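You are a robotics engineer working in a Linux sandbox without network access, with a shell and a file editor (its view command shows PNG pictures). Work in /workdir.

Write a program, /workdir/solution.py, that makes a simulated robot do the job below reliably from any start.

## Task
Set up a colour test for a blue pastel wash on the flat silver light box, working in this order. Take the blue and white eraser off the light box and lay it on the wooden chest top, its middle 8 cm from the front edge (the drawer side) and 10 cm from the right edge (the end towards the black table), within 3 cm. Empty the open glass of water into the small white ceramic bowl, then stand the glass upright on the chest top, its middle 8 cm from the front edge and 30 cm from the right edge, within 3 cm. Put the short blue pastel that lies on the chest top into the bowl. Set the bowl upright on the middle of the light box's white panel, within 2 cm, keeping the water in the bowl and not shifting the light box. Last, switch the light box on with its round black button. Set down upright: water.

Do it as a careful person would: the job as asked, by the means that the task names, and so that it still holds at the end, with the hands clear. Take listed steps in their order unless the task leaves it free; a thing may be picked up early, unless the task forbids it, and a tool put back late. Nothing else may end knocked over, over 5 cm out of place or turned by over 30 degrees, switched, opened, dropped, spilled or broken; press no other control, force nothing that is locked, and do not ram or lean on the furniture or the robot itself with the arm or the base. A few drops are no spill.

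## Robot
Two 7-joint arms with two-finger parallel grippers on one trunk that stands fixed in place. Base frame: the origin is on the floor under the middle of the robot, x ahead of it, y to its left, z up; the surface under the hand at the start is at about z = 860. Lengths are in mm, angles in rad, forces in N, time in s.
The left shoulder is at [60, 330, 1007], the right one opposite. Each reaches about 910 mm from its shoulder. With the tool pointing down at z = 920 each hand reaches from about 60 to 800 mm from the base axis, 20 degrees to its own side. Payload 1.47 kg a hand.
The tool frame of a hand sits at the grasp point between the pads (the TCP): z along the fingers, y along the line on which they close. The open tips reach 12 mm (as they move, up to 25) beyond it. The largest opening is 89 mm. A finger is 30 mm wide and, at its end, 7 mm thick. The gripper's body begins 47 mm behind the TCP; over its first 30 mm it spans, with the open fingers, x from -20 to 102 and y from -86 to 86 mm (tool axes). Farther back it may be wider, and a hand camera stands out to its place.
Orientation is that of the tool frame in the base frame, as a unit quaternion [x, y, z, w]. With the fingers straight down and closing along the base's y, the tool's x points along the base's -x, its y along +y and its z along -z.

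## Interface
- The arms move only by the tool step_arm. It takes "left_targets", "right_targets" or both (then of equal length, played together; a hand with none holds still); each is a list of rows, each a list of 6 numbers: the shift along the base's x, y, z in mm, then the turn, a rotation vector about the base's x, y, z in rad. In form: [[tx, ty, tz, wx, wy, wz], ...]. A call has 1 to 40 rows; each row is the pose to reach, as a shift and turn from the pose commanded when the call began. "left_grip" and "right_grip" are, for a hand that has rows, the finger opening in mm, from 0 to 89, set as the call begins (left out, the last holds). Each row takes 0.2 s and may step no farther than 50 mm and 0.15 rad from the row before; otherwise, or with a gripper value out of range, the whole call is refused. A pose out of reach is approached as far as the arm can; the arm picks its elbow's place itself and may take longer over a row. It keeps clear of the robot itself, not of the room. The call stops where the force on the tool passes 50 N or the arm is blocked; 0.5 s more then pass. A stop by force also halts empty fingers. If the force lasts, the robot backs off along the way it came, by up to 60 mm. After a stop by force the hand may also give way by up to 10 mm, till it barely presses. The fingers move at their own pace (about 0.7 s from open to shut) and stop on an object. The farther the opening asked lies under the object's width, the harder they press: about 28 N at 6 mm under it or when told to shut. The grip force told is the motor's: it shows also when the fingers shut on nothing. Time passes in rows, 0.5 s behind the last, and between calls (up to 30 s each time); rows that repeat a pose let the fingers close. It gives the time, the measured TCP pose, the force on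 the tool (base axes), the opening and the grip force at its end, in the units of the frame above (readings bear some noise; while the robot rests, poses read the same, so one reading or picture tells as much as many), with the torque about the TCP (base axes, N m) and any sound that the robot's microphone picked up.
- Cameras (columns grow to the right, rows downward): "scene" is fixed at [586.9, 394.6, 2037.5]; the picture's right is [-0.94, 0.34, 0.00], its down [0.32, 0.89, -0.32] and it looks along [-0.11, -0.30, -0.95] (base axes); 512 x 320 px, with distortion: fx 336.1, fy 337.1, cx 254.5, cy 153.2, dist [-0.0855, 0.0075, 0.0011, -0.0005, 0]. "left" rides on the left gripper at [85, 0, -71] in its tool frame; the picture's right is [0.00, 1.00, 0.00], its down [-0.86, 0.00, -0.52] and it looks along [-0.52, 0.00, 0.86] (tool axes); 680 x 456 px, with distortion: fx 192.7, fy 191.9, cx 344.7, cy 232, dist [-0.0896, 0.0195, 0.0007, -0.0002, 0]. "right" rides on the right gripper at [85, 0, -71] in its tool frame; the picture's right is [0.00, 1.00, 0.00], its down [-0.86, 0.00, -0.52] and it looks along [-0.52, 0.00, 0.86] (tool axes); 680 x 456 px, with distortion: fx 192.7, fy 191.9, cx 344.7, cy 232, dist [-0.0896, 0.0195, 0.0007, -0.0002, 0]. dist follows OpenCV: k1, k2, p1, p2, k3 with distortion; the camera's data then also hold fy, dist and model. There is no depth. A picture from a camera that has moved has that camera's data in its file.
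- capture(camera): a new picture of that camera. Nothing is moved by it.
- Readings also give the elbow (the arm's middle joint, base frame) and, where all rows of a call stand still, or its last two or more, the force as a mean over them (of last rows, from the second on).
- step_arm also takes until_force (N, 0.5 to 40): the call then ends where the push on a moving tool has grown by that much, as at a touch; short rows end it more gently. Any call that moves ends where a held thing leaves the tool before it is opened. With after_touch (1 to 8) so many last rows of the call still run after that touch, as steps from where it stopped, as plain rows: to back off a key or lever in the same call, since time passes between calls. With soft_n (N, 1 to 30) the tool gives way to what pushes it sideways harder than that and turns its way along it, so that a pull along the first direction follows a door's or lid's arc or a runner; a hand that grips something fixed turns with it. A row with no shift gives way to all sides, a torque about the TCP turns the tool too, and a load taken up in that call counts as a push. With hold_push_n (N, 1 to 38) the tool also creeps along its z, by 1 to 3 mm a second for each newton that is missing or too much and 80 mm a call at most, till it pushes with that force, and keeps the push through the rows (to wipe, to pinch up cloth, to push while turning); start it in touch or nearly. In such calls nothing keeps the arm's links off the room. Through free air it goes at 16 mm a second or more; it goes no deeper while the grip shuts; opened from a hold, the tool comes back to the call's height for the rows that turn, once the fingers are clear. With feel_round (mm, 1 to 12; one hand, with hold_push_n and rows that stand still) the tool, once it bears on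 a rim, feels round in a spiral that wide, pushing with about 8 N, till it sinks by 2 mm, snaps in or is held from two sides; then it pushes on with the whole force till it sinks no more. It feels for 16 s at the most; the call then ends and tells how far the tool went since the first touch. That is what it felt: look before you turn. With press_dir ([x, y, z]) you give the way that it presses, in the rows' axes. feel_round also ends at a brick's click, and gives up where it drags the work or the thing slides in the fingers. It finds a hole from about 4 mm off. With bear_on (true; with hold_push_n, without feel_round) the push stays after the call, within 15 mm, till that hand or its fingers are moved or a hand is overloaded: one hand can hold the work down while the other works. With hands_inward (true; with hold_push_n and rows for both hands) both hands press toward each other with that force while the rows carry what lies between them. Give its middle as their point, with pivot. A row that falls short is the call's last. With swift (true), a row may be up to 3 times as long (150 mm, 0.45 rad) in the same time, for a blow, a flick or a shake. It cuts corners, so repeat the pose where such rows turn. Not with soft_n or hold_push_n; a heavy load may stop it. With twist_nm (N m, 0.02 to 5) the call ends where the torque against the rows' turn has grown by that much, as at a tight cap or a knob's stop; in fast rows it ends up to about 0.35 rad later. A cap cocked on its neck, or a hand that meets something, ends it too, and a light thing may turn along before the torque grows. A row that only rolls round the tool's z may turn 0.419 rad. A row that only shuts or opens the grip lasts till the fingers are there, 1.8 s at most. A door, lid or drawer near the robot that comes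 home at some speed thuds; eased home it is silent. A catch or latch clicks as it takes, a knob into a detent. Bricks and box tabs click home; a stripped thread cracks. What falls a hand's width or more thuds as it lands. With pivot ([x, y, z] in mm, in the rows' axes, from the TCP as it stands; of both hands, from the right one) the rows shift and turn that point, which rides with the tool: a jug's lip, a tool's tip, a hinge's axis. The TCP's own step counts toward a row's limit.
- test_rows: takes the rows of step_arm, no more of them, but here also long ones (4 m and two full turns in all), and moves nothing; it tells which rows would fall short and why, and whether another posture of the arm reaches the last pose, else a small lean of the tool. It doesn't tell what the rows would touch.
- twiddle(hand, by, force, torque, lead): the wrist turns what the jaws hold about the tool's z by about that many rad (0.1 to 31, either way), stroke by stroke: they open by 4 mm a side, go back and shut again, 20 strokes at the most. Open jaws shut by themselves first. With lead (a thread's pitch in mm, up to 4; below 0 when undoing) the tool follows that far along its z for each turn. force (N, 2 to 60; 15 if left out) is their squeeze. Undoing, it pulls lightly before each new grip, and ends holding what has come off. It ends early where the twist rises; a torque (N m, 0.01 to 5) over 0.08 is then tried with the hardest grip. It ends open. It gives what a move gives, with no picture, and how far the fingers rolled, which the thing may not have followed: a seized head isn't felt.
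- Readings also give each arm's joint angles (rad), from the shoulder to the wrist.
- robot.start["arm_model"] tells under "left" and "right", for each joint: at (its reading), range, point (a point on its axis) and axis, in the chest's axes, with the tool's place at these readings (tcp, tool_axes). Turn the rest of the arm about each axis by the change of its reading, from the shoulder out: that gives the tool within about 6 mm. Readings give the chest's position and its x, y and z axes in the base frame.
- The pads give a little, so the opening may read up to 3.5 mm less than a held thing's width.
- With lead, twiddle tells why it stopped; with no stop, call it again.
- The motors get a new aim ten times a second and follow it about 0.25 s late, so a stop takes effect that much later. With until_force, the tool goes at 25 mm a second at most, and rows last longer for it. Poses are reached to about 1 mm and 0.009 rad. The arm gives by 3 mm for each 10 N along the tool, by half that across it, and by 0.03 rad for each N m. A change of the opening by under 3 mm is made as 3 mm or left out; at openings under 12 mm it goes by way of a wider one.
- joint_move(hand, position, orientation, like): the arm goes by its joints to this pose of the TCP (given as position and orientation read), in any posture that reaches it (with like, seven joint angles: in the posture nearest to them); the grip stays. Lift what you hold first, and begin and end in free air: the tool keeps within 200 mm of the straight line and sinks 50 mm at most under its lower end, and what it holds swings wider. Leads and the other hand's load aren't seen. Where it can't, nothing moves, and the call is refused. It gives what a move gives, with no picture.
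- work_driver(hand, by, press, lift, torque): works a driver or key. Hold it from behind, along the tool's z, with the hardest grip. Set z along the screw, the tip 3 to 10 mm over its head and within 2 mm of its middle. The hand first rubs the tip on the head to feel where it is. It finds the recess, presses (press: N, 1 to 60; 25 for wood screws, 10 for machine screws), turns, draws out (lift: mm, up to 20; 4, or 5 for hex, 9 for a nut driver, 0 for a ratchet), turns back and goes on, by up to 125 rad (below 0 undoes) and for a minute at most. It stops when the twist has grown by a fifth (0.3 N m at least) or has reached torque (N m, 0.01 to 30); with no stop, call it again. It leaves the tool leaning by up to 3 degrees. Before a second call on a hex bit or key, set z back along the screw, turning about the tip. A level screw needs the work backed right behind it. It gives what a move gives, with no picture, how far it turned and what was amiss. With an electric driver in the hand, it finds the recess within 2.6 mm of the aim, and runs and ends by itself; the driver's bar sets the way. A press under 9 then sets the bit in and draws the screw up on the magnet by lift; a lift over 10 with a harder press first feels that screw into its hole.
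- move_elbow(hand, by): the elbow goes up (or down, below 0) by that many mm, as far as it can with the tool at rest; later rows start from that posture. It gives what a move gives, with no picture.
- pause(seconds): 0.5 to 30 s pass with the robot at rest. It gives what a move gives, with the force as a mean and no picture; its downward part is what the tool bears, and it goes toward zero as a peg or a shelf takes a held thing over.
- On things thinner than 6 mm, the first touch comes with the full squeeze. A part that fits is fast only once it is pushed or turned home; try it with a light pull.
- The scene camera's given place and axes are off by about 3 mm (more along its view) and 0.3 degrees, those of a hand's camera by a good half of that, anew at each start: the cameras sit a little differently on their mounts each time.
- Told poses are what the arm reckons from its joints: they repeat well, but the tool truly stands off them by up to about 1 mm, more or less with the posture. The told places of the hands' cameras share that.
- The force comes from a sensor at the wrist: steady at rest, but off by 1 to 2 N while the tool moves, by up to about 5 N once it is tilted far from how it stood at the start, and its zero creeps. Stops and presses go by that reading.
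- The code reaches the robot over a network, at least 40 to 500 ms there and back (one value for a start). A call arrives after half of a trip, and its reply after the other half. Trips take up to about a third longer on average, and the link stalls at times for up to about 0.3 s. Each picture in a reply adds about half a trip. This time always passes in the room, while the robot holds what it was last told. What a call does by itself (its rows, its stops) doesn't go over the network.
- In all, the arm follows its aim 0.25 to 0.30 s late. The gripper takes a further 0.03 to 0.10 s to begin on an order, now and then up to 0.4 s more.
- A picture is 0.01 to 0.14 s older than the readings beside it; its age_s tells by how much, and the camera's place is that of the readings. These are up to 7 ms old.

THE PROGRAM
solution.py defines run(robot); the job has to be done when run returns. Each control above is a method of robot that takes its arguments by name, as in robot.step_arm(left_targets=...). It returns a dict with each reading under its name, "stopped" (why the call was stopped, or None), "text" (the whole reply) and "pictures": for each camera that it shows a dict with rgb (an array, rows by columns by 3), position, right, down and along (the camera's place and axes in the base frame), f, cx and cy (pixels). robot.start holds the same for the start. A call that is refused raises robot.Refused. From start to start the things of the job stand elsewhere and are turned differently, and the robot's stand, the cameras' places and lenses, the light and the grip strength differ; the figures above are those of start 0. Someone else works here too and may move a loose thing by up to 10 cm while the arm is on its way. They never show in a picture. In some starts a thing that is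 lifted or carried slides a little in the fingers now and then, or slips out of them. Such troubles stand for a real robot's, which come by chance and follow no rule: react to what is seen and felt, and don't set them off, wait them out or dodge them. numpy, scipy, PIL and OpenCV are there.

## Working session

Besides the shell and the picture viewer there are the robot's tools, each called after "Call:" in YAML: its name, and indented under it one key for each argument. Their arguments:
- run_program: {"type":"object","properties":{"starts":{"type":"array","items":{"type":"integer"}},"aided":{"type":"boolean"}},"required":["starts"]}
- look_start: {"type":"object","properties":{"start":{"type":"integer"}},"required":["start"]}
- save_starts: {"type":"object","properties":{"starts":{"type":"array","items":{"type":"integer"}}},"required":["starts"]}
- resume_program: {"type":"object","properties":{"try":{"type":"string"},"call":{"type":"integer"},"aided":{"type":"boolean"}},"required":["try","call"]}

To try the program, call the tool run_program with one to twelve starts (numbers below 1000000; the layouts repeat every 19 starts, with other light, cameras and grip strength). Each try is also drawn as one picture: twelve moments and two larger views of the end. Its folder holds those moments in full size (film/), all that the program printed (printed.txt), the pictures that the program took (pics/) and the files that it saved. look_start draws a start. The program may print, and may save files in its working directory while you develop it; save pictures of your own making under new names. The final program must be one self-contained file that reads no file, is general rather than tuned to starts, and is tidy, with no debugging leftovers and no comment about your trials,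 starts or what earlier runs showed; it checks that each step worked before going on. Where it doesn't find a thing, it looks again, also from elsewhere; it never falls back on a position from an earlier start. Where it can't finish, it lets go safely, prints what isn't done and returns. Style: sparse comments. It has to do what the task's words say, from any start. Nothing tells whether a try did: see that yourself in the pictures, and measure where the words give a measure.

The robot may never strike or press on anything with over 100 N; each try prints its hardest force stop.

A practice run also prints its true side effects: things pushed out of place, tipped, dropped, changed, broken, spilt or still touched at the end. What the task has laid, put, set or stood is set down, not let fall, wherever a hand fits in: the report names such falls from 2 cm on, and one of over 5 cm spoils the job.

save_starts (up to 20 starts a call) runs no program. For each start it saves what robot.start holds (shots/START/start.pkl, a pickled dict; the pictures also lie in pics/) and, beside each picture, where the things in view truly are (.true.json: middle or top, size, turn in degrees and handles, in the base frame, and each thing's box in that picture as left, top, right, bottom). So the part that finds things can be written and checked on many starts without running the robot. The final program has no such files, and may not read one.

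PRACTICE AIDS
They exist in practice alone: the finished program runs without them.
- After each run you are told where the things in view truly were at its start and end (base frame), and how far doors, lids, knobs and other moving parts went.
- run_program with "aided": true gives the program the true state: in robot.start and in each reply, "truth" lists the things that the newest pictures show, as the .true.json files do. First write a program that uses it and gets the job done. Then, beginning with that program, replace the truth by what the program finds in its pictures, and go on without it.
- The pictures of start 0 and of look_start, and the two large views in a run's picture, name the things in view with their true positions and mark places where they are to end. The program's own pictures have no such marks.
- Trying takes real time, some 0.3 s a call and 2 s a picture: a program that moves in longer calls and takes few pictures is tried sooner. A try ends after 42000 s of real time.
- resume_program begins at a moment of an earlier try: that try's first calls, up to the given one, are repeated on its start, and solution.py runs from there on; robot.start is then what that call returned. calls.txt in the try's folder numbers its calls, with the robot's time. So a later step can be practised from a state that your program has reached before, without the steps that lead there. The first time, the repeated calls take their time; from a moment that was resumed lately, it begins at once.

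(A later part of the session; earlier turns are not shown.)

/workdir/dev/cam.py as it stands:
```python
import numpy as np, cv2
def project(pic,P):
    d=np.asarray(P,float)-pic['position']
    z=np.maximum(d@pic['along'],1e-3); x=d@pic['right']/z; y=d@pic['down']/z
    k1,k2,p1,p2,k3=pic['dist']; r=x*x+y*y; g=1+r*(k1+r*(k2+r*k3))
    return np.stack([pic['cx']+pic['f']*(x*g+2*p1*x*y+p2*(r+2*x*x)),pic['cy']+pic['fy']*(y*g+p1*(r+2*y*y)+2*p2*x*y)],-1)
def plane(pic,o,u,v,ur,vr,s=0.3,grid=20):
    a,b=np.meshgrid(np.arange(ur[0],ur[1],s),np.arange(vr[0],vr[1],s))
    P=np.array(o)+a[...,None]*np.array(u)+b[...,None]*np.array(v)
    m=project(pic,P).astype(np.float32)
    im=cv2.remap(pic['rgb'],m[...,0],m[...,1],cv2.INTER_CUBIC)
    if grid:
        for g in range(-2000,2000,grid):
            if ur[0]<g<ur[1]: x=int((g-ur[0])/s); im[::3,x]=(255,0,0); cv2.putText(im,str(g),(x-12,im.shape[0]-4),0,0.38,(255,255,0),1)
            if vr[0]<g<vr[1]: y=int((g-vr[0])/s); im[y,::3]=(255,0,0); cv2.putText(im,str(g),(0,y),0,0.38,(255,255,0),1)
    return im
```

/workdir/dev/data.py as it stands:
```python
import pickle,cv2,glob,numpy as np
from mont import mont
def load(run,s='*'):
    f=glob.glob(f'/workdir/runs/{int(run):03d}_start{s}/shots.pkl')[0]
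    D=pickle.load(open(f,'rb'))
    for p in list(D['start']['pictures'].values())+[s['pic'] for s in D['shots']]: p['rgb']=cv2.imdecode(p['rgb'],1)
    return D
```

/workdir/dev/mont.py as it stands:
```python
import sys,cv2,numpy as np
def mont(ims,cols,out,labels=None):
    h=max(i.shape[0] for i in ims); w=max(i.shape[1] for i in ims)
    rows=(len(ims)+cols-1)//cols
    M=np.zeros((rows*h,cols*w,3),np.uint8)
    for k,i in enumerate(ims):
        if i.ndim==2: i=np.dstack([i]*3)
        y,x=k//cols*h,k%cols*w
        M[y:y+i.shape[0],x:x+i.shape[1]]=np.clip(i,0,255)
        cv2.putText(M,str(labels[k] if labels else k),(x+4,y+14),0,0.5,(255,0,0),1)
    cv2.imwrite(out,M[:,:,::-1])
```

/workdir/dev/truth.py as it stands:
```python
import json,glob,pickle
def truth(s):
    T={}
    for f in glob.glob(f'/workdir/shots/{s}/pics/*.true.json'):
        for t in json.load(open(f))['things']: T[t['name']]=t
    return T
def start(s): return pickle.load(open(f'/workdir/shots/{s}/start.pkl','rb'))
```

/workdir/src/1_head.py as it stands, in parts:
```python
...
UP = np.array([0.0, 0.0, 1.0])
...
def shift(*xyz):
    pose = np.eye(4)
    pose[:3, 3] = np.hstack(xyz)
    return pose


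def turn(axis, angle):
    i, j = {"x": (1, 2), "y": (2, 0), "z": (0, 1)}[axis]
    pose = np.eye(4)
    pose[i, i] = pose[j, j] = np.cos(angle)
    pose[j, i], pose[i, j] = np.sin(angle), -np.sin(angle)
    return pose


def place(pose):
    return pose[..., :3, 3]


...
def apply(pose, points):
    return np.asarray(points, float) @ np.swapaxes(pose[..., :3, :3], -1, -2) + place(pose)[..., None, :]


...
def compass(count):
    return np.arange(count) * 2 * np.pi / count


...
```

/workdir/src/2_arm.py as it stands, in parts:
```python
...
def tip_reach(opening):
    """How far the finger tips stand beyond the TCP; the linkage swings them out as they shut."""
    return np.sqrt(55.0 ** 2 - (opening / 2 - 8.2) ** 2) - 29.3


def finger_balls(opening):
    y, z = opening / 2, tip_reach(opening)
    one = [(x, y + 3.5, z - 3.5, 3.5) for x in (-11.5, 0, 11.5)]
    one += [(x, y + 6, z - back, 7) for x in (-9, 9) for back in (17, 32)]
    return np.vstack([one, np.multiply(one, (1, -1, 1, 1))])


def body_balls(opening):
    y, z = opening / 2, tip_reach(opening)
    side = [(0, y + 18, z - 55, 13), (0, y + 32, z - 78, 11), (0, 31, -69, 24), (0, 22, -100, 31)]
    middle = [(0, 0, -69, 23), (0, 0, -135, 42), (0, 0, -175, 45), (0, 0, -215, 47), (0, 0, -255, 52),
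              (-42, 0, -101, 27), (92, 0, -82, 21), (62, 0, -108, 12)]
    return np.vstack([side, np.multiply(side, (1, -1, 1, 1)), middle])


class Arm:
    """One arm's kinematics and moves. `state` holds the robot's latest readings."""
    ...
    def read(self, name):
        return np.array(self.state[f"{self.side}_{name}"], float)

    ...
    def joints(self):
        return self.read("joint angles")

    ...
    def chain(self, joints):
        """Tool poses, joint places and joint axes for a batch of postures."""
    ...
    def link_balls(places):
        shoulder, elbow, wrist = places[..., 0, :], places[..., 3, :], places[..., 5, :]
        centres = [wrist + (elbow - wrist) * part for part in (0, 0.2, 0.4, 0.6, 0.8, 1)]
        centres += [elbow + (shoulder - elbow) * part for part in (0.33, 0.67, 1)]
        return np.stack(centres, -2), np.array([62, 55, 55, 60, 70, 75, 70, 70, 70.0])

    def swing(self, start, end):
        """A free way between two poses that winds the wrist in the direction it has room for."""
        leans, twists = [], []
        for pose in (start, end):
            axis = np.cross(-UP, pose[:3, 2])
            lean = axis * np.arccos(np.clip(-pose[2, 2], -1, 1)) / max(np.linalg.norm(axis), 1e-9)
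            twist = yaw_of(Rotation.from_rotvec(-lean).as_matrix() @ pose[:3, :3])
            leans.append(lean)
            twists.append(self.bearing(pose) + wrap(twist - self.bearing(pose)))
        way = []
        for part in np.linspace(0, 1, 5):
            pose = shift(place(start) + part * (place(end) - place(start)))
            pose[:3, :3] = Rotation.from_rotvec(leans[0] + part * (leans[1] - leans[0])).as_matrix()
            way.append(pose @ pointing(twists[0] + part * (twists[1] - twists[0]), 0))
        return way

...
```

View /workdir/dev/a.png

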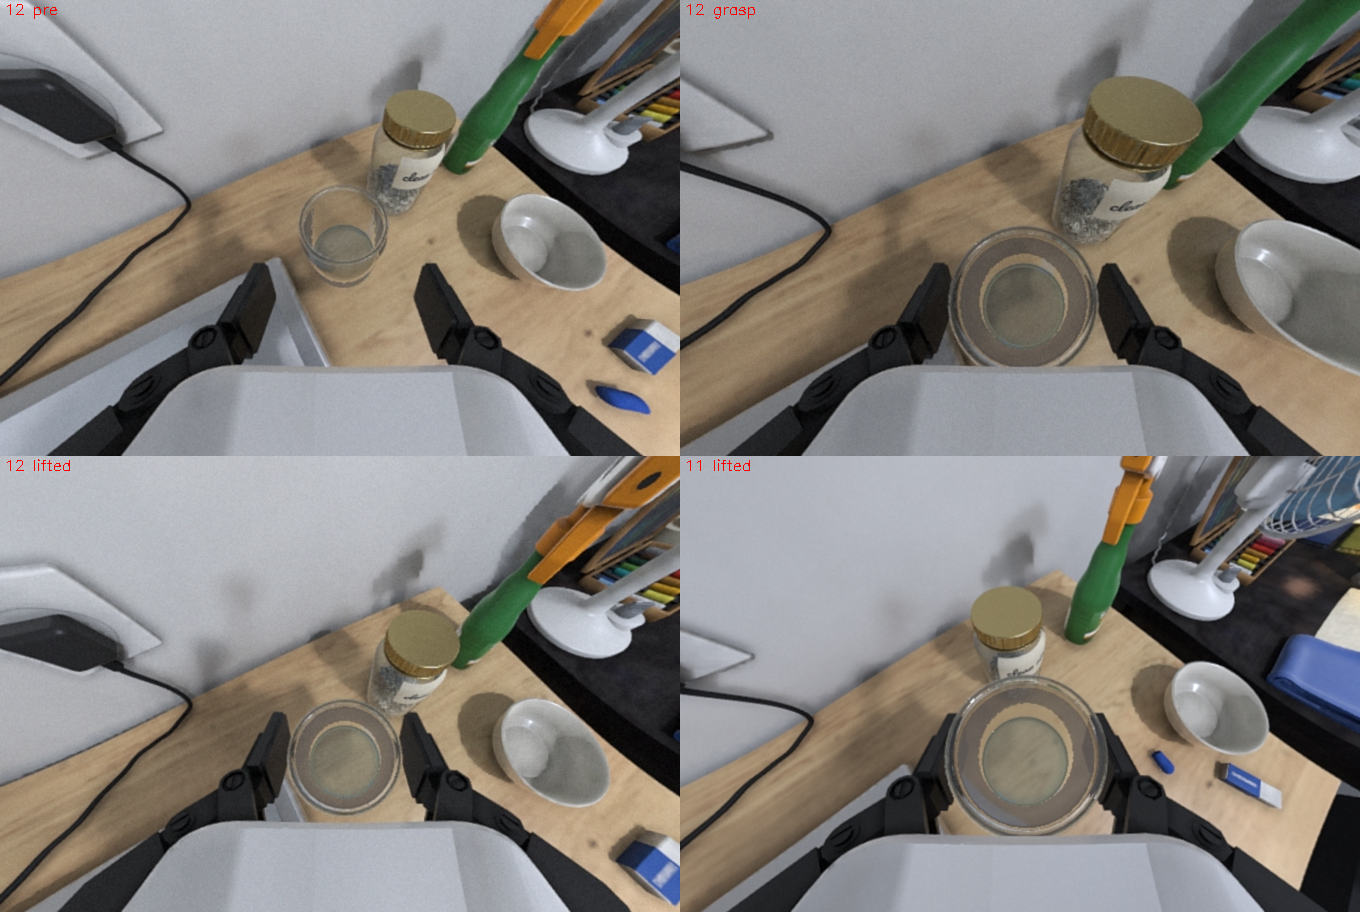

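```bash
cd /workdir/dev; cat > stats.py <<'E'
from data import *
from cam import *
from truth import *
import os
for s in range(19):
    T=truth(s); c=np.array(T['chest top']['top'][:2])+[-264,-430]
    print(s,c,*[(n[:5],(np.array(T[n]['centre'][:2])-c).astype(int).tolist(),int(T[n]['yaw'])) for n in('water jar','small bowl','cobalt pastel') if n in T])
def col(pic,P):
    m=project(pic,P).round().astype(int); ok=(m[:,0]>=0)&(m[:,1]>=0)&(m[:,0]<pic['rgb'].shape[1])&(m[:,1]<pic['rgb'].shape[0]); m=m[ok]
    return np.median(pic['rgb'][m[:,1],m[:,0]],0)
def f(c): return '%3d %5.2f %5.2f|'%(c.mean(),np.log(c[0]/c[2]),np.log(c[1]/np.sqrt(c[0]*c[2])))
rng=np.random.default_rng(0)
for r,s in [(7,1),(7,2),(7,3)]+[(8,k) for k in(4,5,6,7,8,9,11,12,13,15,16,17)]:
    D=load(r,s); S=D['shots']; T=S[5]['truth']; c=np.array(T['chest top']['top'])+[-264,-430,0]
    W=c+rng.random((300,3))*[500,380,0]; B=c+[110,450,22]+rng.random((300,3))*[200,300,0]
    print('%2d'%s,*[f(col(S[k]['pic'],W))+f(col(S[k]['pic'],B))+(f(np.median(S[k]['pic']['rgb'][400:450,250:430].reshape(-1,3),0)) if k else '')+'|' for k in(0,4,5)])
print(S[0]['pic'].keys()); print(T['eraser'],T['cobalt pastel'],T['light box'],T['light box power button'])
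E
python stats.py
```

```text
0 [ 270. -320.] ('water', [250, 320], -90) ('small', [187, 84], 45) ('cobal', [309, 339], 90)
1 [ 270. -320.] ('water', [226, 327], 92) ('small', [214, 185], -106) ('cobal', [149, 288], 19)
2 [ 270. -320.] ('water', [250, 320], -90) ('small', [226, 50], -13) ('cobal', [260, 172], 94)
3 [ 270. -370.] ('water', [77, 342], -92) ('small', [220, 62], 57) ('cobal', [237, 337], -37)
4 [ 220. -370.] ('water', [342, 340], -91) ('small', [235, 124], 13) ('cobal', [29, 191], 114)
5 [ 220. -320.] ('water', [345, 318], 93) ('small', [205, 137], 73) ('cobal', [279, 307], 105)
6 [ 270. -320.] ('water', [250, 320], -90) ('small', [240, 79], -138) ('cobal', [38, 221], -49)
7 [ 220. -370.] ('water', [62, 240], 117) ('small', [216, 177], -111) ('cobal', [163, 323], -158)
8 [ 270. -370.] ('water', [291, 320], -93) ('small', [223, 158], -157) ('cobal', [375, 336], -97)
9 [ 320. -320.] ('water', [129, 284], -174) ('small', [199, 111], 86) ('cobal', [48, 223], -139)
10 [ 270. -320.] ('water', [250, 320], -90) ('small', [234, 177], 121) ('cobal', [140, 370], 145)
11 [ 320. -320.] ('water', [281, 291], -87) ('small', [176, 71], -80) ('cobal', [168, 161], -9)
12 [ 320. -320.] ('water', [333, 334], 179) ('small', [222, 123], 36) ('cobal', [69, 172], -126)
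13 [ 270. -370.] ('water', [286, 200], -177) ('small', [160, 190], -90) ('cobal', [345, 349], 29)
14 [ 270. -320.] ('water', [250, 320], -90) ('small', [216, 187], 151) ('cobal', [128, 376], 176)
15 [ 220. -320.] ('water', [435, 331], -7) ('small', [200, 155], -76) ('cobal', [156, 357], 162)
16 [ 320. -320.] ('water', [250, 320], -90) ('small', [160, 190], -90) ('cobal', [315, 251], -30)
17 [ 320. -320.] ('water', [290, 231], 179) ('small', [190, 102], -175) ('cobal', [349, 307], -61)
18 [ 270. -320.] ('water', [135, 273], -161) ('small', [214, 61], 76) ('cobal', [59, 170], 176)/workdir/dev/stats.py:9: RuntimeWarning: invalid value encountered in cast
  m=project(pic,P).round().astype(int); ok=(m[:,0]>=0)&(m[:,1]>=0)&(m[:,0]<pic['rgb'].shape[1])&(m[:,1]<pic['rgb'].shape[0]); m=m[ok]
numpy/_core/fromnumeric.py:3860: RuntimeWarning: Mean of empty slice.
  return _methods._mean(a, axis=axis, dtype=dtype,
numpy/_core/_methods.py:136: RuntimeWarning: invalid value encountered in divide
  ret = um.true_divide(
Traceback (most recent call last):
  File "/workdir/dev/stats.py", line 16, in <module>
    print('%2d'%s,*[f(col(S[k]['pic'],W))+f(col(S[k]['pic'],B))+(f(np.median(S[k]['pic']['rgb'][400:450,250:430].reshape(-1,3),0)) if k else '')+'|' for k in(0,4,5)])
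                    ~^^^^^^^^^^^^^^^^^^^^
  File "/workdir/dev/stats.py", line 11, in f
    def f(c): return '%3d %5.2f %5.2f|'%(c.mean(),np.log(c[0]/c[2]),np.log(c[1]/np.sqrt(c[0]*c[2])))
                     ~~~~~~~~~~~~~~~~~~^~~~~~~~~~~~~~~~~~~~~~~~~~~~~~~~~~~~~~~~~~~~~~~~~~~~~~~~~~~~~
ValueError: cannot convert float NaN to integer
```

```bash
cd /workdir/dev; python - <<'E'
from data import *
for r,s in((7,1),(8,4)):
    D=load(r,s)
    for k,x in enumerate(D['shots'][:8]): print(k,x['cam'],x['stack'],np.round(x['pic']['position']))
print({k:v for k,v in D['shots'][0]['pic'].items() if k!='rgb'})
print({k:v for k,v in D['shots'][2]['pic'].items() if k!='rgb'})
print({k:v for k,v in D['start']['pictures']['scene'].items() if k!='rgb'})
E
```

```text
0 scene survey/find/wide [ 679.  -95. 2052.]
1 left survey/find/wide [ 341.  329. 1385.]
2 right survey/find/look [ 421. -170. 1254.]
3 right survey/find/look [ 572.  -20. 1255.]
4 right survey/find/look [ 402.   80. 1253.]
5 left move_eraser/settle/take/close_in/look [ 468.  204. 1049.]
6 left move_eraser/settle/take/close_in/look [468. 205. 980.]
7 left move_eraser/settle/put/look [468. 205. 998.]
0 scene survey/find/wide [ 133.  152. 2055.]
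1 left survey/find/wide [ 341.  330. 1384.]
2 right survey/find/look [ 372. -219. 1254.]
3 right survey/find/look [ 522.  -70. 1254.]
4 right survey/find/look [ 351.   32. 1254.]
5 left survey/find/look [ 412.  239. 1248.]
6 right look [ 341. -400. 1385.]
7 left move_eraser/settle/take/close_in/look [ 419.  155. 1050.]
{'position': array([ 133. ,  152. , 2055.2]), 'right': array([-0.5921, -0.8059,  0.    ]), 'down': array([-0.7772,  0.571 , -0.2645]), 'along': array([ 0.2132, -0.1566, -0.9644]), 'f': 361.0, 'cx': 254.5, 'cy': 153.2, 'fy': 362.1, 'dist': array([-0.0855,  0.0075,  0.0011, -0.0005,  0.    ]), 'model': 'radial', 'age_s': 0.123}
{'position': array([ 371.5, -219.1, 1254.3]), 'right': array([-3.4e-03, -1.0e+00, -4.0e-04]), 'down': array([-1.    ,  0.0034,  0.0074]), 'along': array([-7.4e-03,  5.0e-04, -1.0e+00]), 'f': 192.7, 'cx': 344.7, 'cy': 232.0, 'fy': 191.9, 'dist': array([-0.0896,  0.0195,  0.0007, -0.0002,  0.    ]), 'model': 'radial', 'age_s': 0.022}
{'position': array([ 133. ,  152. , 2055.2]), 'right': array([-0.5921, -0.8059,  0.    ]), 'down': array([-0.7772,  0.571 , -0.2645]), 'along': array([ 0.2132, -0.1566, -0.9644]), 'f': 361.0, 'cx': 254.5, 'cy': 153.2, 'fy': 362.1, 'dist': array([-0.0855,  0.0075,  0.0011, -0.0005,  0.    ]), 'model': 'radial', 'age_s': 0.073}
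```

```bash
cd /workdir/dev; sed -i 's/^for s in range(19):/for s in []:/; s/\[(7,1),(7,2),(7,3)\]+//' stats.py; python stats.py; python - <<'E'
from data import *
D=load(8,4)
mont([cv2.resize(D['shots'][i]['pic']['rgb'],(680,456)) for i in (1,3,5,6)],2,'a.png',[1,3,5,6])
E
```

```text
 4 148  0.41  0.03|206 -0.07 -0.02|| 120  0.31  0.05|142 -0.17 -0.01|113 -0.12 -0.01|| 121  0.37  0.04|172 -0.10 -0.01|121 -0.04 -0.00||
 5 137  0.35  0.06|172 -0.11 -0.01|| 129  0.40  0.06|163 -0.08 -0.00|136 -0.03  0.00|| 123  0.35  0.07|156 -0.10 -0.01|121 -0.03  0.00||
 6 135  0.40  0.04|188 -0.04 -0.03|| 118  0.38  0.03|169 -0.12 -0.01|127 -0.07 -0.00|| 130  0.42  0.03|189 -0.06 -0.02|126 -0.01 -0.01||
 7 122  0.34  0.06|172 -0.13 -0.01|| 115  0.40  0.03|138 -0.10 -0.02|107 -0.04 -0.02|| 140  0.33  0.04|201 -0.12 -0.01|137 -0.08 -0.01||
 8 134  0.37  0.04|198 -0.09 -0.02|| 129  0.38  0.06|169 -0.09 -0.02|126 -0.05 -0.01|| 135  0.35  0.04|200 -0.09 -0.02|149 -0.05 -0.01||
 9 120  0.42  0.05|174 -0.06 -0.01|| 105  0.43  0.04|179 -0.04 -0.03|120  0.01 -0.02|| 125  0.39  0.05|182 -0.09 -0.00|119 -0.03  0.01||
11 137  0.36  0.03|194 -0.10 -0.02|| 122  0.33  0.03|208 -0.12 -0.02|140 -0.09 -0.01|| 117  0.31  0.05|169 -0.17 -0.01|119 -0.12 -0.01||
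12 131  0.39  0.04|180 -0.09 -0.02|| 124  0.33  0.05|214 -0.10 -0.01|151 -0.07 -0.01|| 125  0.37  0.04|180 -0.09 -0.02|122 -0.03 -0.01||
13 122  0.35  0.06|173 -0.12 -0.00|| 131  0.33  0.04|169 -0.16 -0.01|124 -0.11 -0.01|| 134  0.39  0.03|195 -0.06 -0.02|134 -0.01 -0.01||
15 137  0.39  0.04|163 -0.08 -0.02|| 133  0.35  0.06|160 -0.13  0.01|136 -0.08  0.01|| 110  0.39  0.05|137 -0.10 -0.01|106 -0.03 -0.00||
16 134  0.41  0.03|194 -0.06 -0.02|| 120  0.35  0.04|202 -0.08 -0.01|138 -0.05 -0.00|| 131  0.27  0.05|199 -0.20 -0.01|121 -0.16 -0.00||
17 134  0.32  0.04|192 -0.13 -0.01|| 106  0.32  0.04|184 -0.10 -0.02|126 -0.06 -0.01|| 158  0.46  0.04|225  0.01 -0.03|149  0.06 -0.03||
dict_keys(['position', 'right', 'down', 'along', 'f', 'cx', 'cy', 'fy', 'dist', 'model', 'age_s', 'rgb'])
{'name': 'eraser', 'centre': [519.0, 290.0, 888.0], 'size': [62.0, 22.0, 12.0], 'yaw': -90.0, 'tilt': 0, 'foot_top_z': [882.0, 894.0]} {'name': 'cobalt pastel', 'centre': [669.0, -13.0, 866.0], 'size': [29.0, 14.0, 13.0], 'yaw': -61.0, 'tilt': 0, 'foot_top_z': [860.0, 873.0]} {'name': 'light box', 'centre': [530.0, 290.0, 871.0], 'size': [420.0, 320.0, 22.0], 'yaw': -90.0, 'tilt': 0, 'foot_top_z': [860.0, 882.0]} {'name': 'light box power button', 'centre': [390.0, 125.0, 882.0], 'handles': [[390.0, 125.0, 884.0]], 'moves': 'slides', 'axis': [0.0, 0.0, -1.0], 'now': -0.0, 'shut_open': [0.0, 2.0]}
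```

View /workdir/dev/a.png

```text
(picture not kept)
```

```bash
cd /workdir; cat > src/3_eyes.py <<'E'


# ---------------------------------------------------------------- pictures

def warmth(rgb):
    return np.log((rgb[..., 0] + 8) / (rgb[..., 2] + 8))


def excess(rgb, channel):
    """How far one colour channel stands above the other two."""
    return np.log((rgb[..., channel] + 15) / (np.delete(rgb, channel, -1).max(-1) + 15))


def blur(image, sigma):
    size = 2 * int(2 * sigma + 0.5) + 1
    return cv2.GaussianBlur(image.astype(np.float32), (size, size), sigma)


def blobs(mask):
    """The cells of each connected part of a mask, largest first."""
    count, labels, stats, _ = cv2.connectedComponentsWithStats(mask.astype(np.uint8))
    order = sorted(range(1, count), key=lambda label: -stats[label, cv2.CC_STAT_AREA])
    return [np.argwhere(labels == label) for label in order[:12]]


def morph(mask, operation, size):
    shape = cv2.getStructuringElement(cv2.MORPH_ELLIPSE, (size, size))
    return cv2.morphologyEx(mask.astype(np.uint8), operation, shape) > 0


class Grid:
    """Square cells on the plane z = 0 of a frame, round its origin."""

    def __init__(self, frame, half, step):
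        self.frame, self.step = frame, step
        self.middle = np.ceil(np.broadcast_to(half, 2) / step).astype(int)
        self.points = self.at(np.moveaxis(np.indices(2 * self.middle + 1), 0, -1))

    def at(self, cells):
        return ((cells - self.middle) * self.step) @ self.frame[:3, :2].T + place(self.frame)


class View:
    """A hand camera's picture, white-balanced on the gripper's housing. Where the robot is in the way it is NaN."""

    def __init__(self, picture, balls):
        self.eye = np.array(picture["position"], float)
        self.axes = np.array([picture[name] for name in ("right", "down", "along")], float)
        self.focal, self.centre = np.array([picture["f"], picture["fy"]]), np.array([picture["cx"], picture["cy"]])
        self.lens = np.array(picture["dist"], float)
        rgb = picture["rgb"].astype(np.float32)
        rows, columns, _ = rgb.shape
        white = np.median(rgb[-rows // 8:, 3 * columns // 8:5 * columns // 8], axis=(0, 1)) + 1
        self.rgb = rgb * (white.mean() / white)

        pixels = np.moveaxis(np.indices((rows // 2, columns // 2))[::-1], 0, -1) * 2 + 0.5
        rays = cv2.undistortPoints(((pixels - self.centre) / self.focal).reshape(-1, 1, 2), np.eye(3), self.lens)
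        rays = np.c_[rays[:, 0], np.ones(len(rays))] @ self.axes
        rays /= np.linalg.norm(rays, axis=1, keepdims=True)
        offsets = balls[:, :3] - self.eye
        tangent = (offsets ** 2).sum(1) - balls[:, 3] ** 2
        hidden = (rays @ offsets[tangent > 0].T > np.sqrt(tangent[tangent > 0])).any(1)
        self.rgb[cv2.resize(hidden.reshape(pixels.shape[:2]).astype(np.uint8), (columns, rows)) > 0] = np.nan

    def colours(self, points):
        """The picture at a rows x columns x 3 array of points."""
        local = (points - self.eye) @ self.axes.T
        x, y = np.moveaxis(np.clip(local[..., :2] / np.maximum(local[..., 2:], 1e-3), -4, 4), -1, 0)
        k1, k2, p1, p2, k3 = self.lens
        r2 = x * x + y * y
        gain = 1 + r2 * (k1 + r2 * (k2 + r2 * k3))
        bent = np.dstack([x * gain + 2 * p1 * x * y + p2 * (r2 + 2 * x * x),
                          y * gain + 2 * p2 * x * y + p1 * (r2 + 2 * y * y)])
        pixels = (bent * self.focal + self.centre).astype(np.float32)
        return cv2.remap(self.rgb, pixels, None, cv2.INTER_LINEAR, borderValue=[np.nan] * 3)

    def edges(self, grid):
        """Edge directions as doubled angles, from 0 to 1 long by their contrast."""
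        light = blur(np.log(self.colours(grid.points) + 20), 0.8)
        slope = np.gradient(light, axis=0) + 1j * np.gradient(light, axis=1)
        doubled = (slope ** 2).mean(-1)
        return (blur(doubled.real, 1) + 1j * blur(doubled.imag, 1)) / (blur((abs(slope) ** 2).mean(-1), 1) + EPS ** 2)

EPS = 0.012

def ring_scores(views, grid, radius):
    """For each cell, the share of a circle round it that runs along edges in the views."""
    half = int(radius / grid.step) + 2
    i, j = np.indices((2 * half + 1,) * 2) - half
    band = np.maximum(1 - abs(np.hypot(i, j) - radius / grid.step), 0)
    band /= band.sum()
    across = band * np.exp(2j * np.arctan2(j, i))

    def summed(image, kernel):
        return cv2.filter2D(np.nan_to_num(image).astype(np.float32), -1, kernel, borderType=cv2.BORDER_CONSTANT)

    edges = np.array([view.edges(grid) for view in views])
    total = np.nansum(edges, axis=0)
    seen = summed(np.isfinite(edges).sum(0), band)
    return (summed(total.real, across.real) + summed(total.imag, across.imag)) / np.maximum(seen, 0.5 * len(views))
E
cat > dev/vis.py <<'E'
import sys,glob,warnings
sys.path.insert(0,'/workdir/dev')
from data import *
exec(''.join(open('/workdir/src/'+f).read() for f in('1_head.py','2_arm.py','3_eyes.py')))
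NM={'eraser':'eraser','glass':'water jar','pastel':'cobalt pastel','bowl':'small bowl'}
RUNS=[(7,1),(7,2),(7,3)]+[(8,k) for k in(4,5,6,7,8,9,11,12,13,15,16,17)]
class Rob:
    def __init__(s,D): s.start=D['start']
def arms_of(D,shot): return {h:Arm(Rob(D),h,shot['state']) for h in('right','left')}
def view(D,k):
    s=D['shots'][k]; A=arms_of(D,s)
    return View(s['pic'],np.vstack([a.balls() for a in A.values()]))
def tpose(s,n):
    t=s['truth'][NM[n]]; h={'glass':50,'bowl':23,'eraser':6,'pastel':6.5}[n]
    return shift(*t['centre'][:2],t['centre'][2]-h)@turn('z',np.radians(t['yaw']))
def show(im): return np.where(np.isnan(im),[255,0,255],im).clip(0,255).astype(np.uint8)
E
python - <<'E'
import re
p='/workdir/src/2_arm.py'; s=open(p).read()
s=s.replace('''    def swing(self, start, end):''','''    def balls(self):
        """The whole arm as it stands, as balls (x, y, z, radius)."""
        hand = np.vstack([finger_balls(self.opening) + (0, 0, 0, 3), body_balls(self.opening)])
        centres, radii = self.link_balls(self.chain(self.joints[None])[1][0])
        return np.vstack([np.c_[apply(self.pose, hand[:, :3]), hand[:, 3]], np.c_[centres, radii]])

    def swing(self, start, end):''')
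open(p,'w').write(s)
E
cd dev; python - <<'E'
from vis import *
import time
D=load(8,4); ims=[]
for k in (3,8,14,15):
    t=time.time(); v=view(D,k); print(time.time()-t); im=D['shots'][k]['pic']['rgb'].astype(float); m=np.isnan(v.rgb[...,0]); im[m]=im[m]*0.8+[60,0,60]; ims.append(im)
mont(ims,2,'a.png')
for r,s in RUNS[::4]:
    D=load(r,s)
    for c in('left','right'): print(c,[int(100*warmth(np.median(x['pic']['rgb'][-57:,255:425],axis=(0,1)))) for x in D['shots'] if x['cam']==c])
E
```

```text
0.06849408149719238
0.04727435111999512
0.024950265884399414
0.024425983428955078
left [-5, -4, -5, -5, 0, 0, 4, 5, 5, 4, -1, 1, 0, -4, -3, 0, 0, -2, -2, -5]
right [-8, -8, -8, -9, -8, -9, -9, -7, 2, -10, -10, -11]
left [-4, -2, -3, -2, -2, 0, -1, -4, 0, -2, -1, 0, -4, -4, -3]
right [-3, -3, -2, -3, -3, -3, -3, -3, -4, 0, 8, -4, -4, -3, -3, 1, 6, 4, 5, -3, -3, -4, -3, -4]
left [-4, -3, -3, -3, -3, 5, 0, 1, 3, 1, -2, -1, 3, 3, 0, 0, -3]
right [0, 0, 0, 0, 0, -1, 0, -1, -1, 3, 13, -1, -1, -1, 0, 1, 4, 1, 2, 0, 0, 0]
left [-4, -2, -3, -2, -1, -4, -3, -5, -5, -4, -7, -5, 12, -6, -5, -6, 3, 4, 1, -1, 0, -4, -4, -3]
right [-8, -8, -7, -9, -8, -9, -10, -8, -7, -7, -8, -8, -10, -9, -8]
```

View /workdir/dev/a.png

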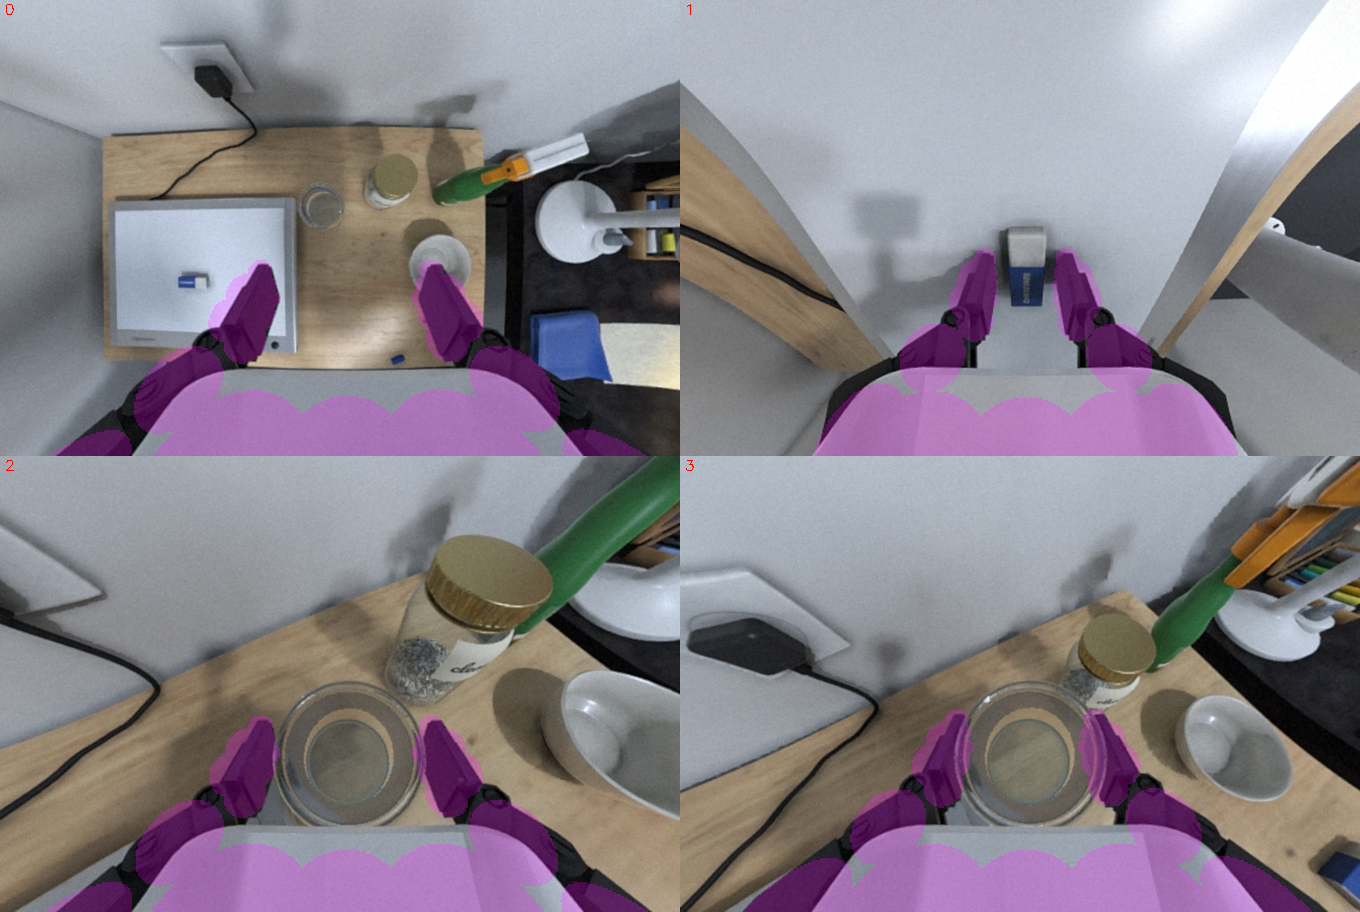

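```bash
cd /workdir; python - <<'E'
p='/workdir/src/2_arm.py'; s=open(p).read()
s=s.replace('''        hand = np.vstack([finger_balls(self.opening) + (0, 0, 0, 3), body_balls(self.opening)])
''','''        knuckles = [(0, side * (self.opening / 2 + 13), tip_reach(self.opening) - 44, 13) for side in (-1, 1)]
        hand = np.vstack([finger_balls(self.opening), body_balls(self.opening), knuckles]) + (0, 0, 0, 2)
''')
open(p,'w').write(s)
p='/workdir/src/3_eyes.py'; s=open(p).read()
s=s.replace('''    """A hand camera's picture, white-balanced on the gripper's housing. Where the robot is in the way it is NaN."""

    def __init__(self, picture, balls):''','''    """A hand camera's picture, white-balanced. Where the robot is in the way it is NaN."""

    def __init__(self, picture, gains, balls):''')
s=s.replace('''        rgb = picture["rgb"].astype(np.float32)
        rows, columns, _ = rgb.shape
        white = np.median(rgb[-rows // 8:, 3 * columns // 8:5 * columns // 8], axis=(0, 1)) + 1
        self.rgb = rgb * (white.mean() / white)
''','''        self.rgb = (picture["rgb"] * gains).astype(np.float32)
        rows, columns, _ = self.rgb.shape
        self.rgb[int(0.79 * rows):] = np.nan
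''')
s=s.replace('''class Grid:''','''def white_balance(picture):
    """Gains that make the gripper's housing, at the foot of a hand camera's picture, grey."""
    rows, columns, _ = picture["rgb"].shape
    white = np.median(picture["rgb"][-rows // 8:, 3 * columns // 8:5 * columns // 8], axis=(0, 1)) + 1
    return white.mean() / white


class Grid:''')
open(p,'w').write(s)
E
sed -i "s/return View(s\['pic'\],/return View(s['pic'],white_balance(D['start']['pictures'][s['cam']]),/" dev/vis.py
cd dev; cat > t_ring.py <<'E'
from vis import *
import vis
SH={'glass':(35.5,100),'bowl':(57,46),'lid':(29,131)}
ims=[]
for r,s in RUNS:
    D=load(r,s); S=D['shots']; V=[view(D,k) for k in(2,3,4)]
    c=np.array(S[4]['truth']['chest top']['top'])+[-4,0,0]
    line='%2d'%s
    for n,(rad,h) in SH.items():
      t=place(tpose(S[4],n)) if n!='lid' else c+[120,-200,0]
      for eps in(0.006,0.012):
        vis.EPS=eps
        g=Grid(shift(c+[0,0,h]),(300,470),1.5); sc=ring_scores(V,g,rad)
        d=np.linalg.norm((g.points-t)[...,:2],axis=-1)
        k=np.unravel_index(np.where(d<15,sc,-1).argmax(),sc.shape); f=np.unravel_index(np.where(d>25,sc,-1).argmax(),sc.shape)
        line+=' | %.2f %.2f e%.1f'%(sc[k],sc[f],d[k])
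    print(line)
E
time python t_ring.py
```

```text
 1 | 0.65 0.46 e2.7 | 0.59 0.44 e2.7 | 0.93 0.45 e4.5 | 0.90 0.39 e4.5 | 0.81 0.48 e1.6 | 0.76 0.42 e1.6
 2 | 0.63 0.49 e2.2 | 0.57 0.46 e2.2 | 0.93 0.41 e3.6 | 0.91 0.36 e3.6 | 0.79 0.43 e2.0 | 0.76 0.39 e2.0
 3 | 0.50 0.50 e1.6 | 0.45 0.49 e1.6 | 0.94 0.41 e4.3 | 0.93 0.36 e4.3 | 0.76 0.45 e3.0 | 0.73 0.42 e2.5
 4 | 0.51 0.49 e3.9 | 0.46 0.47 e3.9 | 0.89 0.40 e1.8 | 0.85 0.36 e1.8 | 0.78 0.41 e3.9 | 0.74 0.40 e2.9
 5 | 0.54 0.49 e2.2 | 0.46 0.46 e2.2 | 0.89 0.42 e5.3 | 0.85 0.37 e5.3 | 0.81 0.35 e0.5 | 0.77 0.33 e1.6
 6 | 0.67 0.49 e0.7 | 0.62 0.45 e0.7 | 0.93 0.51 e1.6 | 0.90 0.40 e1.6 | 0.82 0.38 e1.6 | 0.78 0.33 e0.5
 7 | 0.47 0.51 e1.0 | 0.44 0.49 e1.0 | 0.91 0.42 e2.5 | 0.88 0.38 e2.5 | 0.81 0.47 e3.0 | 0.77 0.42 e3.0
 8 | 0.48 0.50 e2.2 | 0.42 0.46 e2.2 | 0.90 0.42 e5.9 | 0.85 0.38 e5.5 | 0.81 0.44 e1.8 | 0.77 0.36 e1.8
 9 | 0.61 0.45 e1.1 | 0.54 0.41 e1.1 | 0.89 0.43 e3.2 | 0.85 0.38 e3.2 | 0.79 0.39 e1.0 | 0.73 0.35 e1.0
11 | 0.64 0.47 e3.0 | 0.58 0.43 e3.0 | 0.93 0.43 e3.9 | 0.90 0.38 e3.9 | 0.80 0.41 e3.2 | 0.73 0.39 e4.6
12 | 0.56 0.45 e1.0 | 0.51 0.43 e1.0 | 0.86 0.42 e4.3 | 0.82 0.38 e4.3 | 0.79 0.39 e1.6 | 0.74 0.35 e0.5
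13 | 0.50 0.51 e2.1 | 0.45 0.48 e2.1 | 0.93 0.38 e5.1 | 0.89 0.36 e5.1 | 0.82 0.43 e2.0 | 0.78 0.37 e2.0
15 | 0.57 0.52 e2.5 | 0.52 0.49 e2.5 | 0.89 0.45 e2.5 | 0.85 0.40 e2.5 | 0.82 0.45 e2.5 | 0.79 0.39 e2.5
16 | 0.64 0.44 e2.1 | 0.58 0.40 e2.2 | 0.92 0.45 e3.2 | 0.87 0.38 e3.2 | 0.75 0.37 e2.0 | 0.69 0.35 e2.5
17 | 0.55 0.40 e2.5 | 0.50 0.37 e1.6 | 0.89 0.45 e4.5 | 0.85 0.41 e3.2 | 0.78 0.39 e3.2 | 0.73 0.36 e3.2<string>:432: RuntimeWarning: invalid value encountered in divide

real	0m16.857s
user	0m18.813s
sys	0m0.970s
```

```bash
cd /workdir/dev; python - <<'E'
from vis import *
ims=[];lab=[]
for r,s in [(7,3),(8,4),(8,7),(8,8),(8,13)]:
    D=load(r,s); S=D['shots']; V=[view(D,k) for k in(2,3,4)]
    for n,rad,h,vs in(('glass',37,100,V),('bowl',59,46,V)):
      for v in vs:
        g=Grid(shift(place(tpose(S[4],n))+h*UP),85,0.8); im=show(v.colours(g.points)).copy()
        for a in compass(16): cv2.circle(im,tuple(int(round(x)) for x in(g.middle[1]+rad/0.8*np.cos(a),g.middle[0]+rad/0.8*np.sin(a))),1,(255,0,0),-1)
        ims.append(im); lab.append(s)
mont(ims,6,'a.png',lab)
E
```

```text
(no output)
```

View /workdir/dev/a.png

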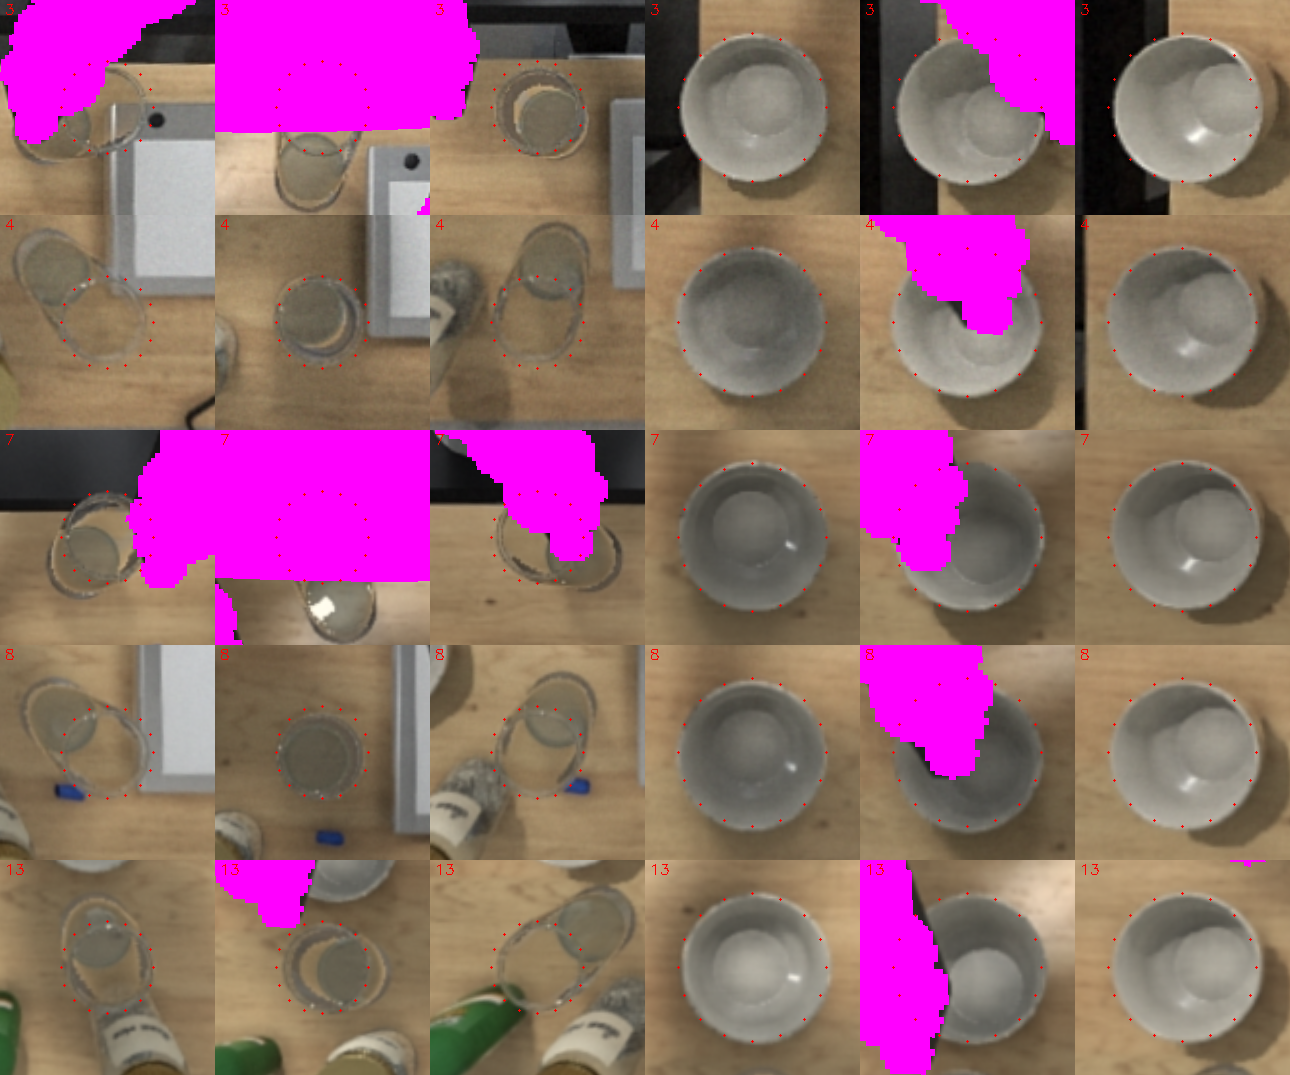

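```bash
cd /workdir/dev; cat > t_cal.py <<'E'
from vis import *
import vis
vis.EPS=0.008
warnings.simplefilter('ignore')
A=compass(90)
def prof(v,p,hs,rs,step):
    out=np.zeros((len(hs),len(rs)))
    for i,h in enumerate(hs):
        g=Grid(shift(p+h*UP),rs[-1]+8,step); e=v.edges(g)
        for j,r in enumerate(rs):
            c=np.round(g.middle+r/step*np.c_[np.cos(A),np.sin(A)]).astype(int)
            out[i,j]=np.nanmean((e[c[:,0],c[:,1]]*np.exp(-2j*A)).real)
    return out
acc={}
for r,s in RUNS[:9]:
    D=load(r,s); S=D['shots']
    for n,hs,rs in(('glass',np.arange(0,112,3),np.arange(24,44,.5)),('bowl',np.arange(0,62,2),np.arange(24,66,1.))):
        ci=[k for k,x in enumerate(S) if n in x['stack'].split('/')[0] and 'close_in' in x['stack']]
        for key,ks,st in(('far',(2,3,4),1.5),('pre',ci[:1],.8),('at',ci[1:2],.8)):
            for k in ks: acc.setdefault((n,key),[]).append(prof(view(D,k),place(tpose(S[k],n)),hs,rs,st))
ims=[];lab=[]
for (n,key),a in acc.items():
    m=np.nanmean(a,0); hs,rs=(np.arange(0,112,3),np.arange(24,44,.5)) if n=='glass' else (np.arange(0,62,2),np.arange(24,66,1.))
    i,j=np.unravel_index(m.argmax(),m.shape); print(n,key,'h',hs[i],'r',rs[j],m.max(),' low:',rs[m[1].argmax()],m[1].max(), rs[m[6].argmax()],m[6].max())
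    ims.append(cv2.resize(cv2.applyColorMap((m[::-1].clip(0,1)*255).astype(np.uint8),cv2.COLORMAP_JET)[...,::-1],(300,300),interpolation=0)); lab.append(n+key)
mont(ims,3,'a.png',lab)
E
time python t_cal.py
```

```text
glass far h 24 r 35.0 0.6666633327446232  low: 37.5 0.5885999471846072 37.0 0.6632151564259485
glass pre h 99 r 33.0 0.7537064100130833  low: 37.0 0.5017052920182152 36.0 0.6950760491253098
glass at h 96 r 30.5 0.891744031427836  low: 38.5 0.756171274941704 34.0 0.7988607162242319
bowl far h 42 r 60.0 0.8862860597173707  low: 33.0 0.5367742560062013 59.0 0.564269602242164
bowl pre h 18 r 49.0 0.8216257865799592  low: 41.0 0.35996257613216 50.0 0.6692657615504708
bowl at h 44 r 59.0 0.6662626135264843  low: 45.0 0.32573891188945836 51.0 0.5089307159069487
real	0m14.354s
user	0m23.215s
sys	0m0.673s
```

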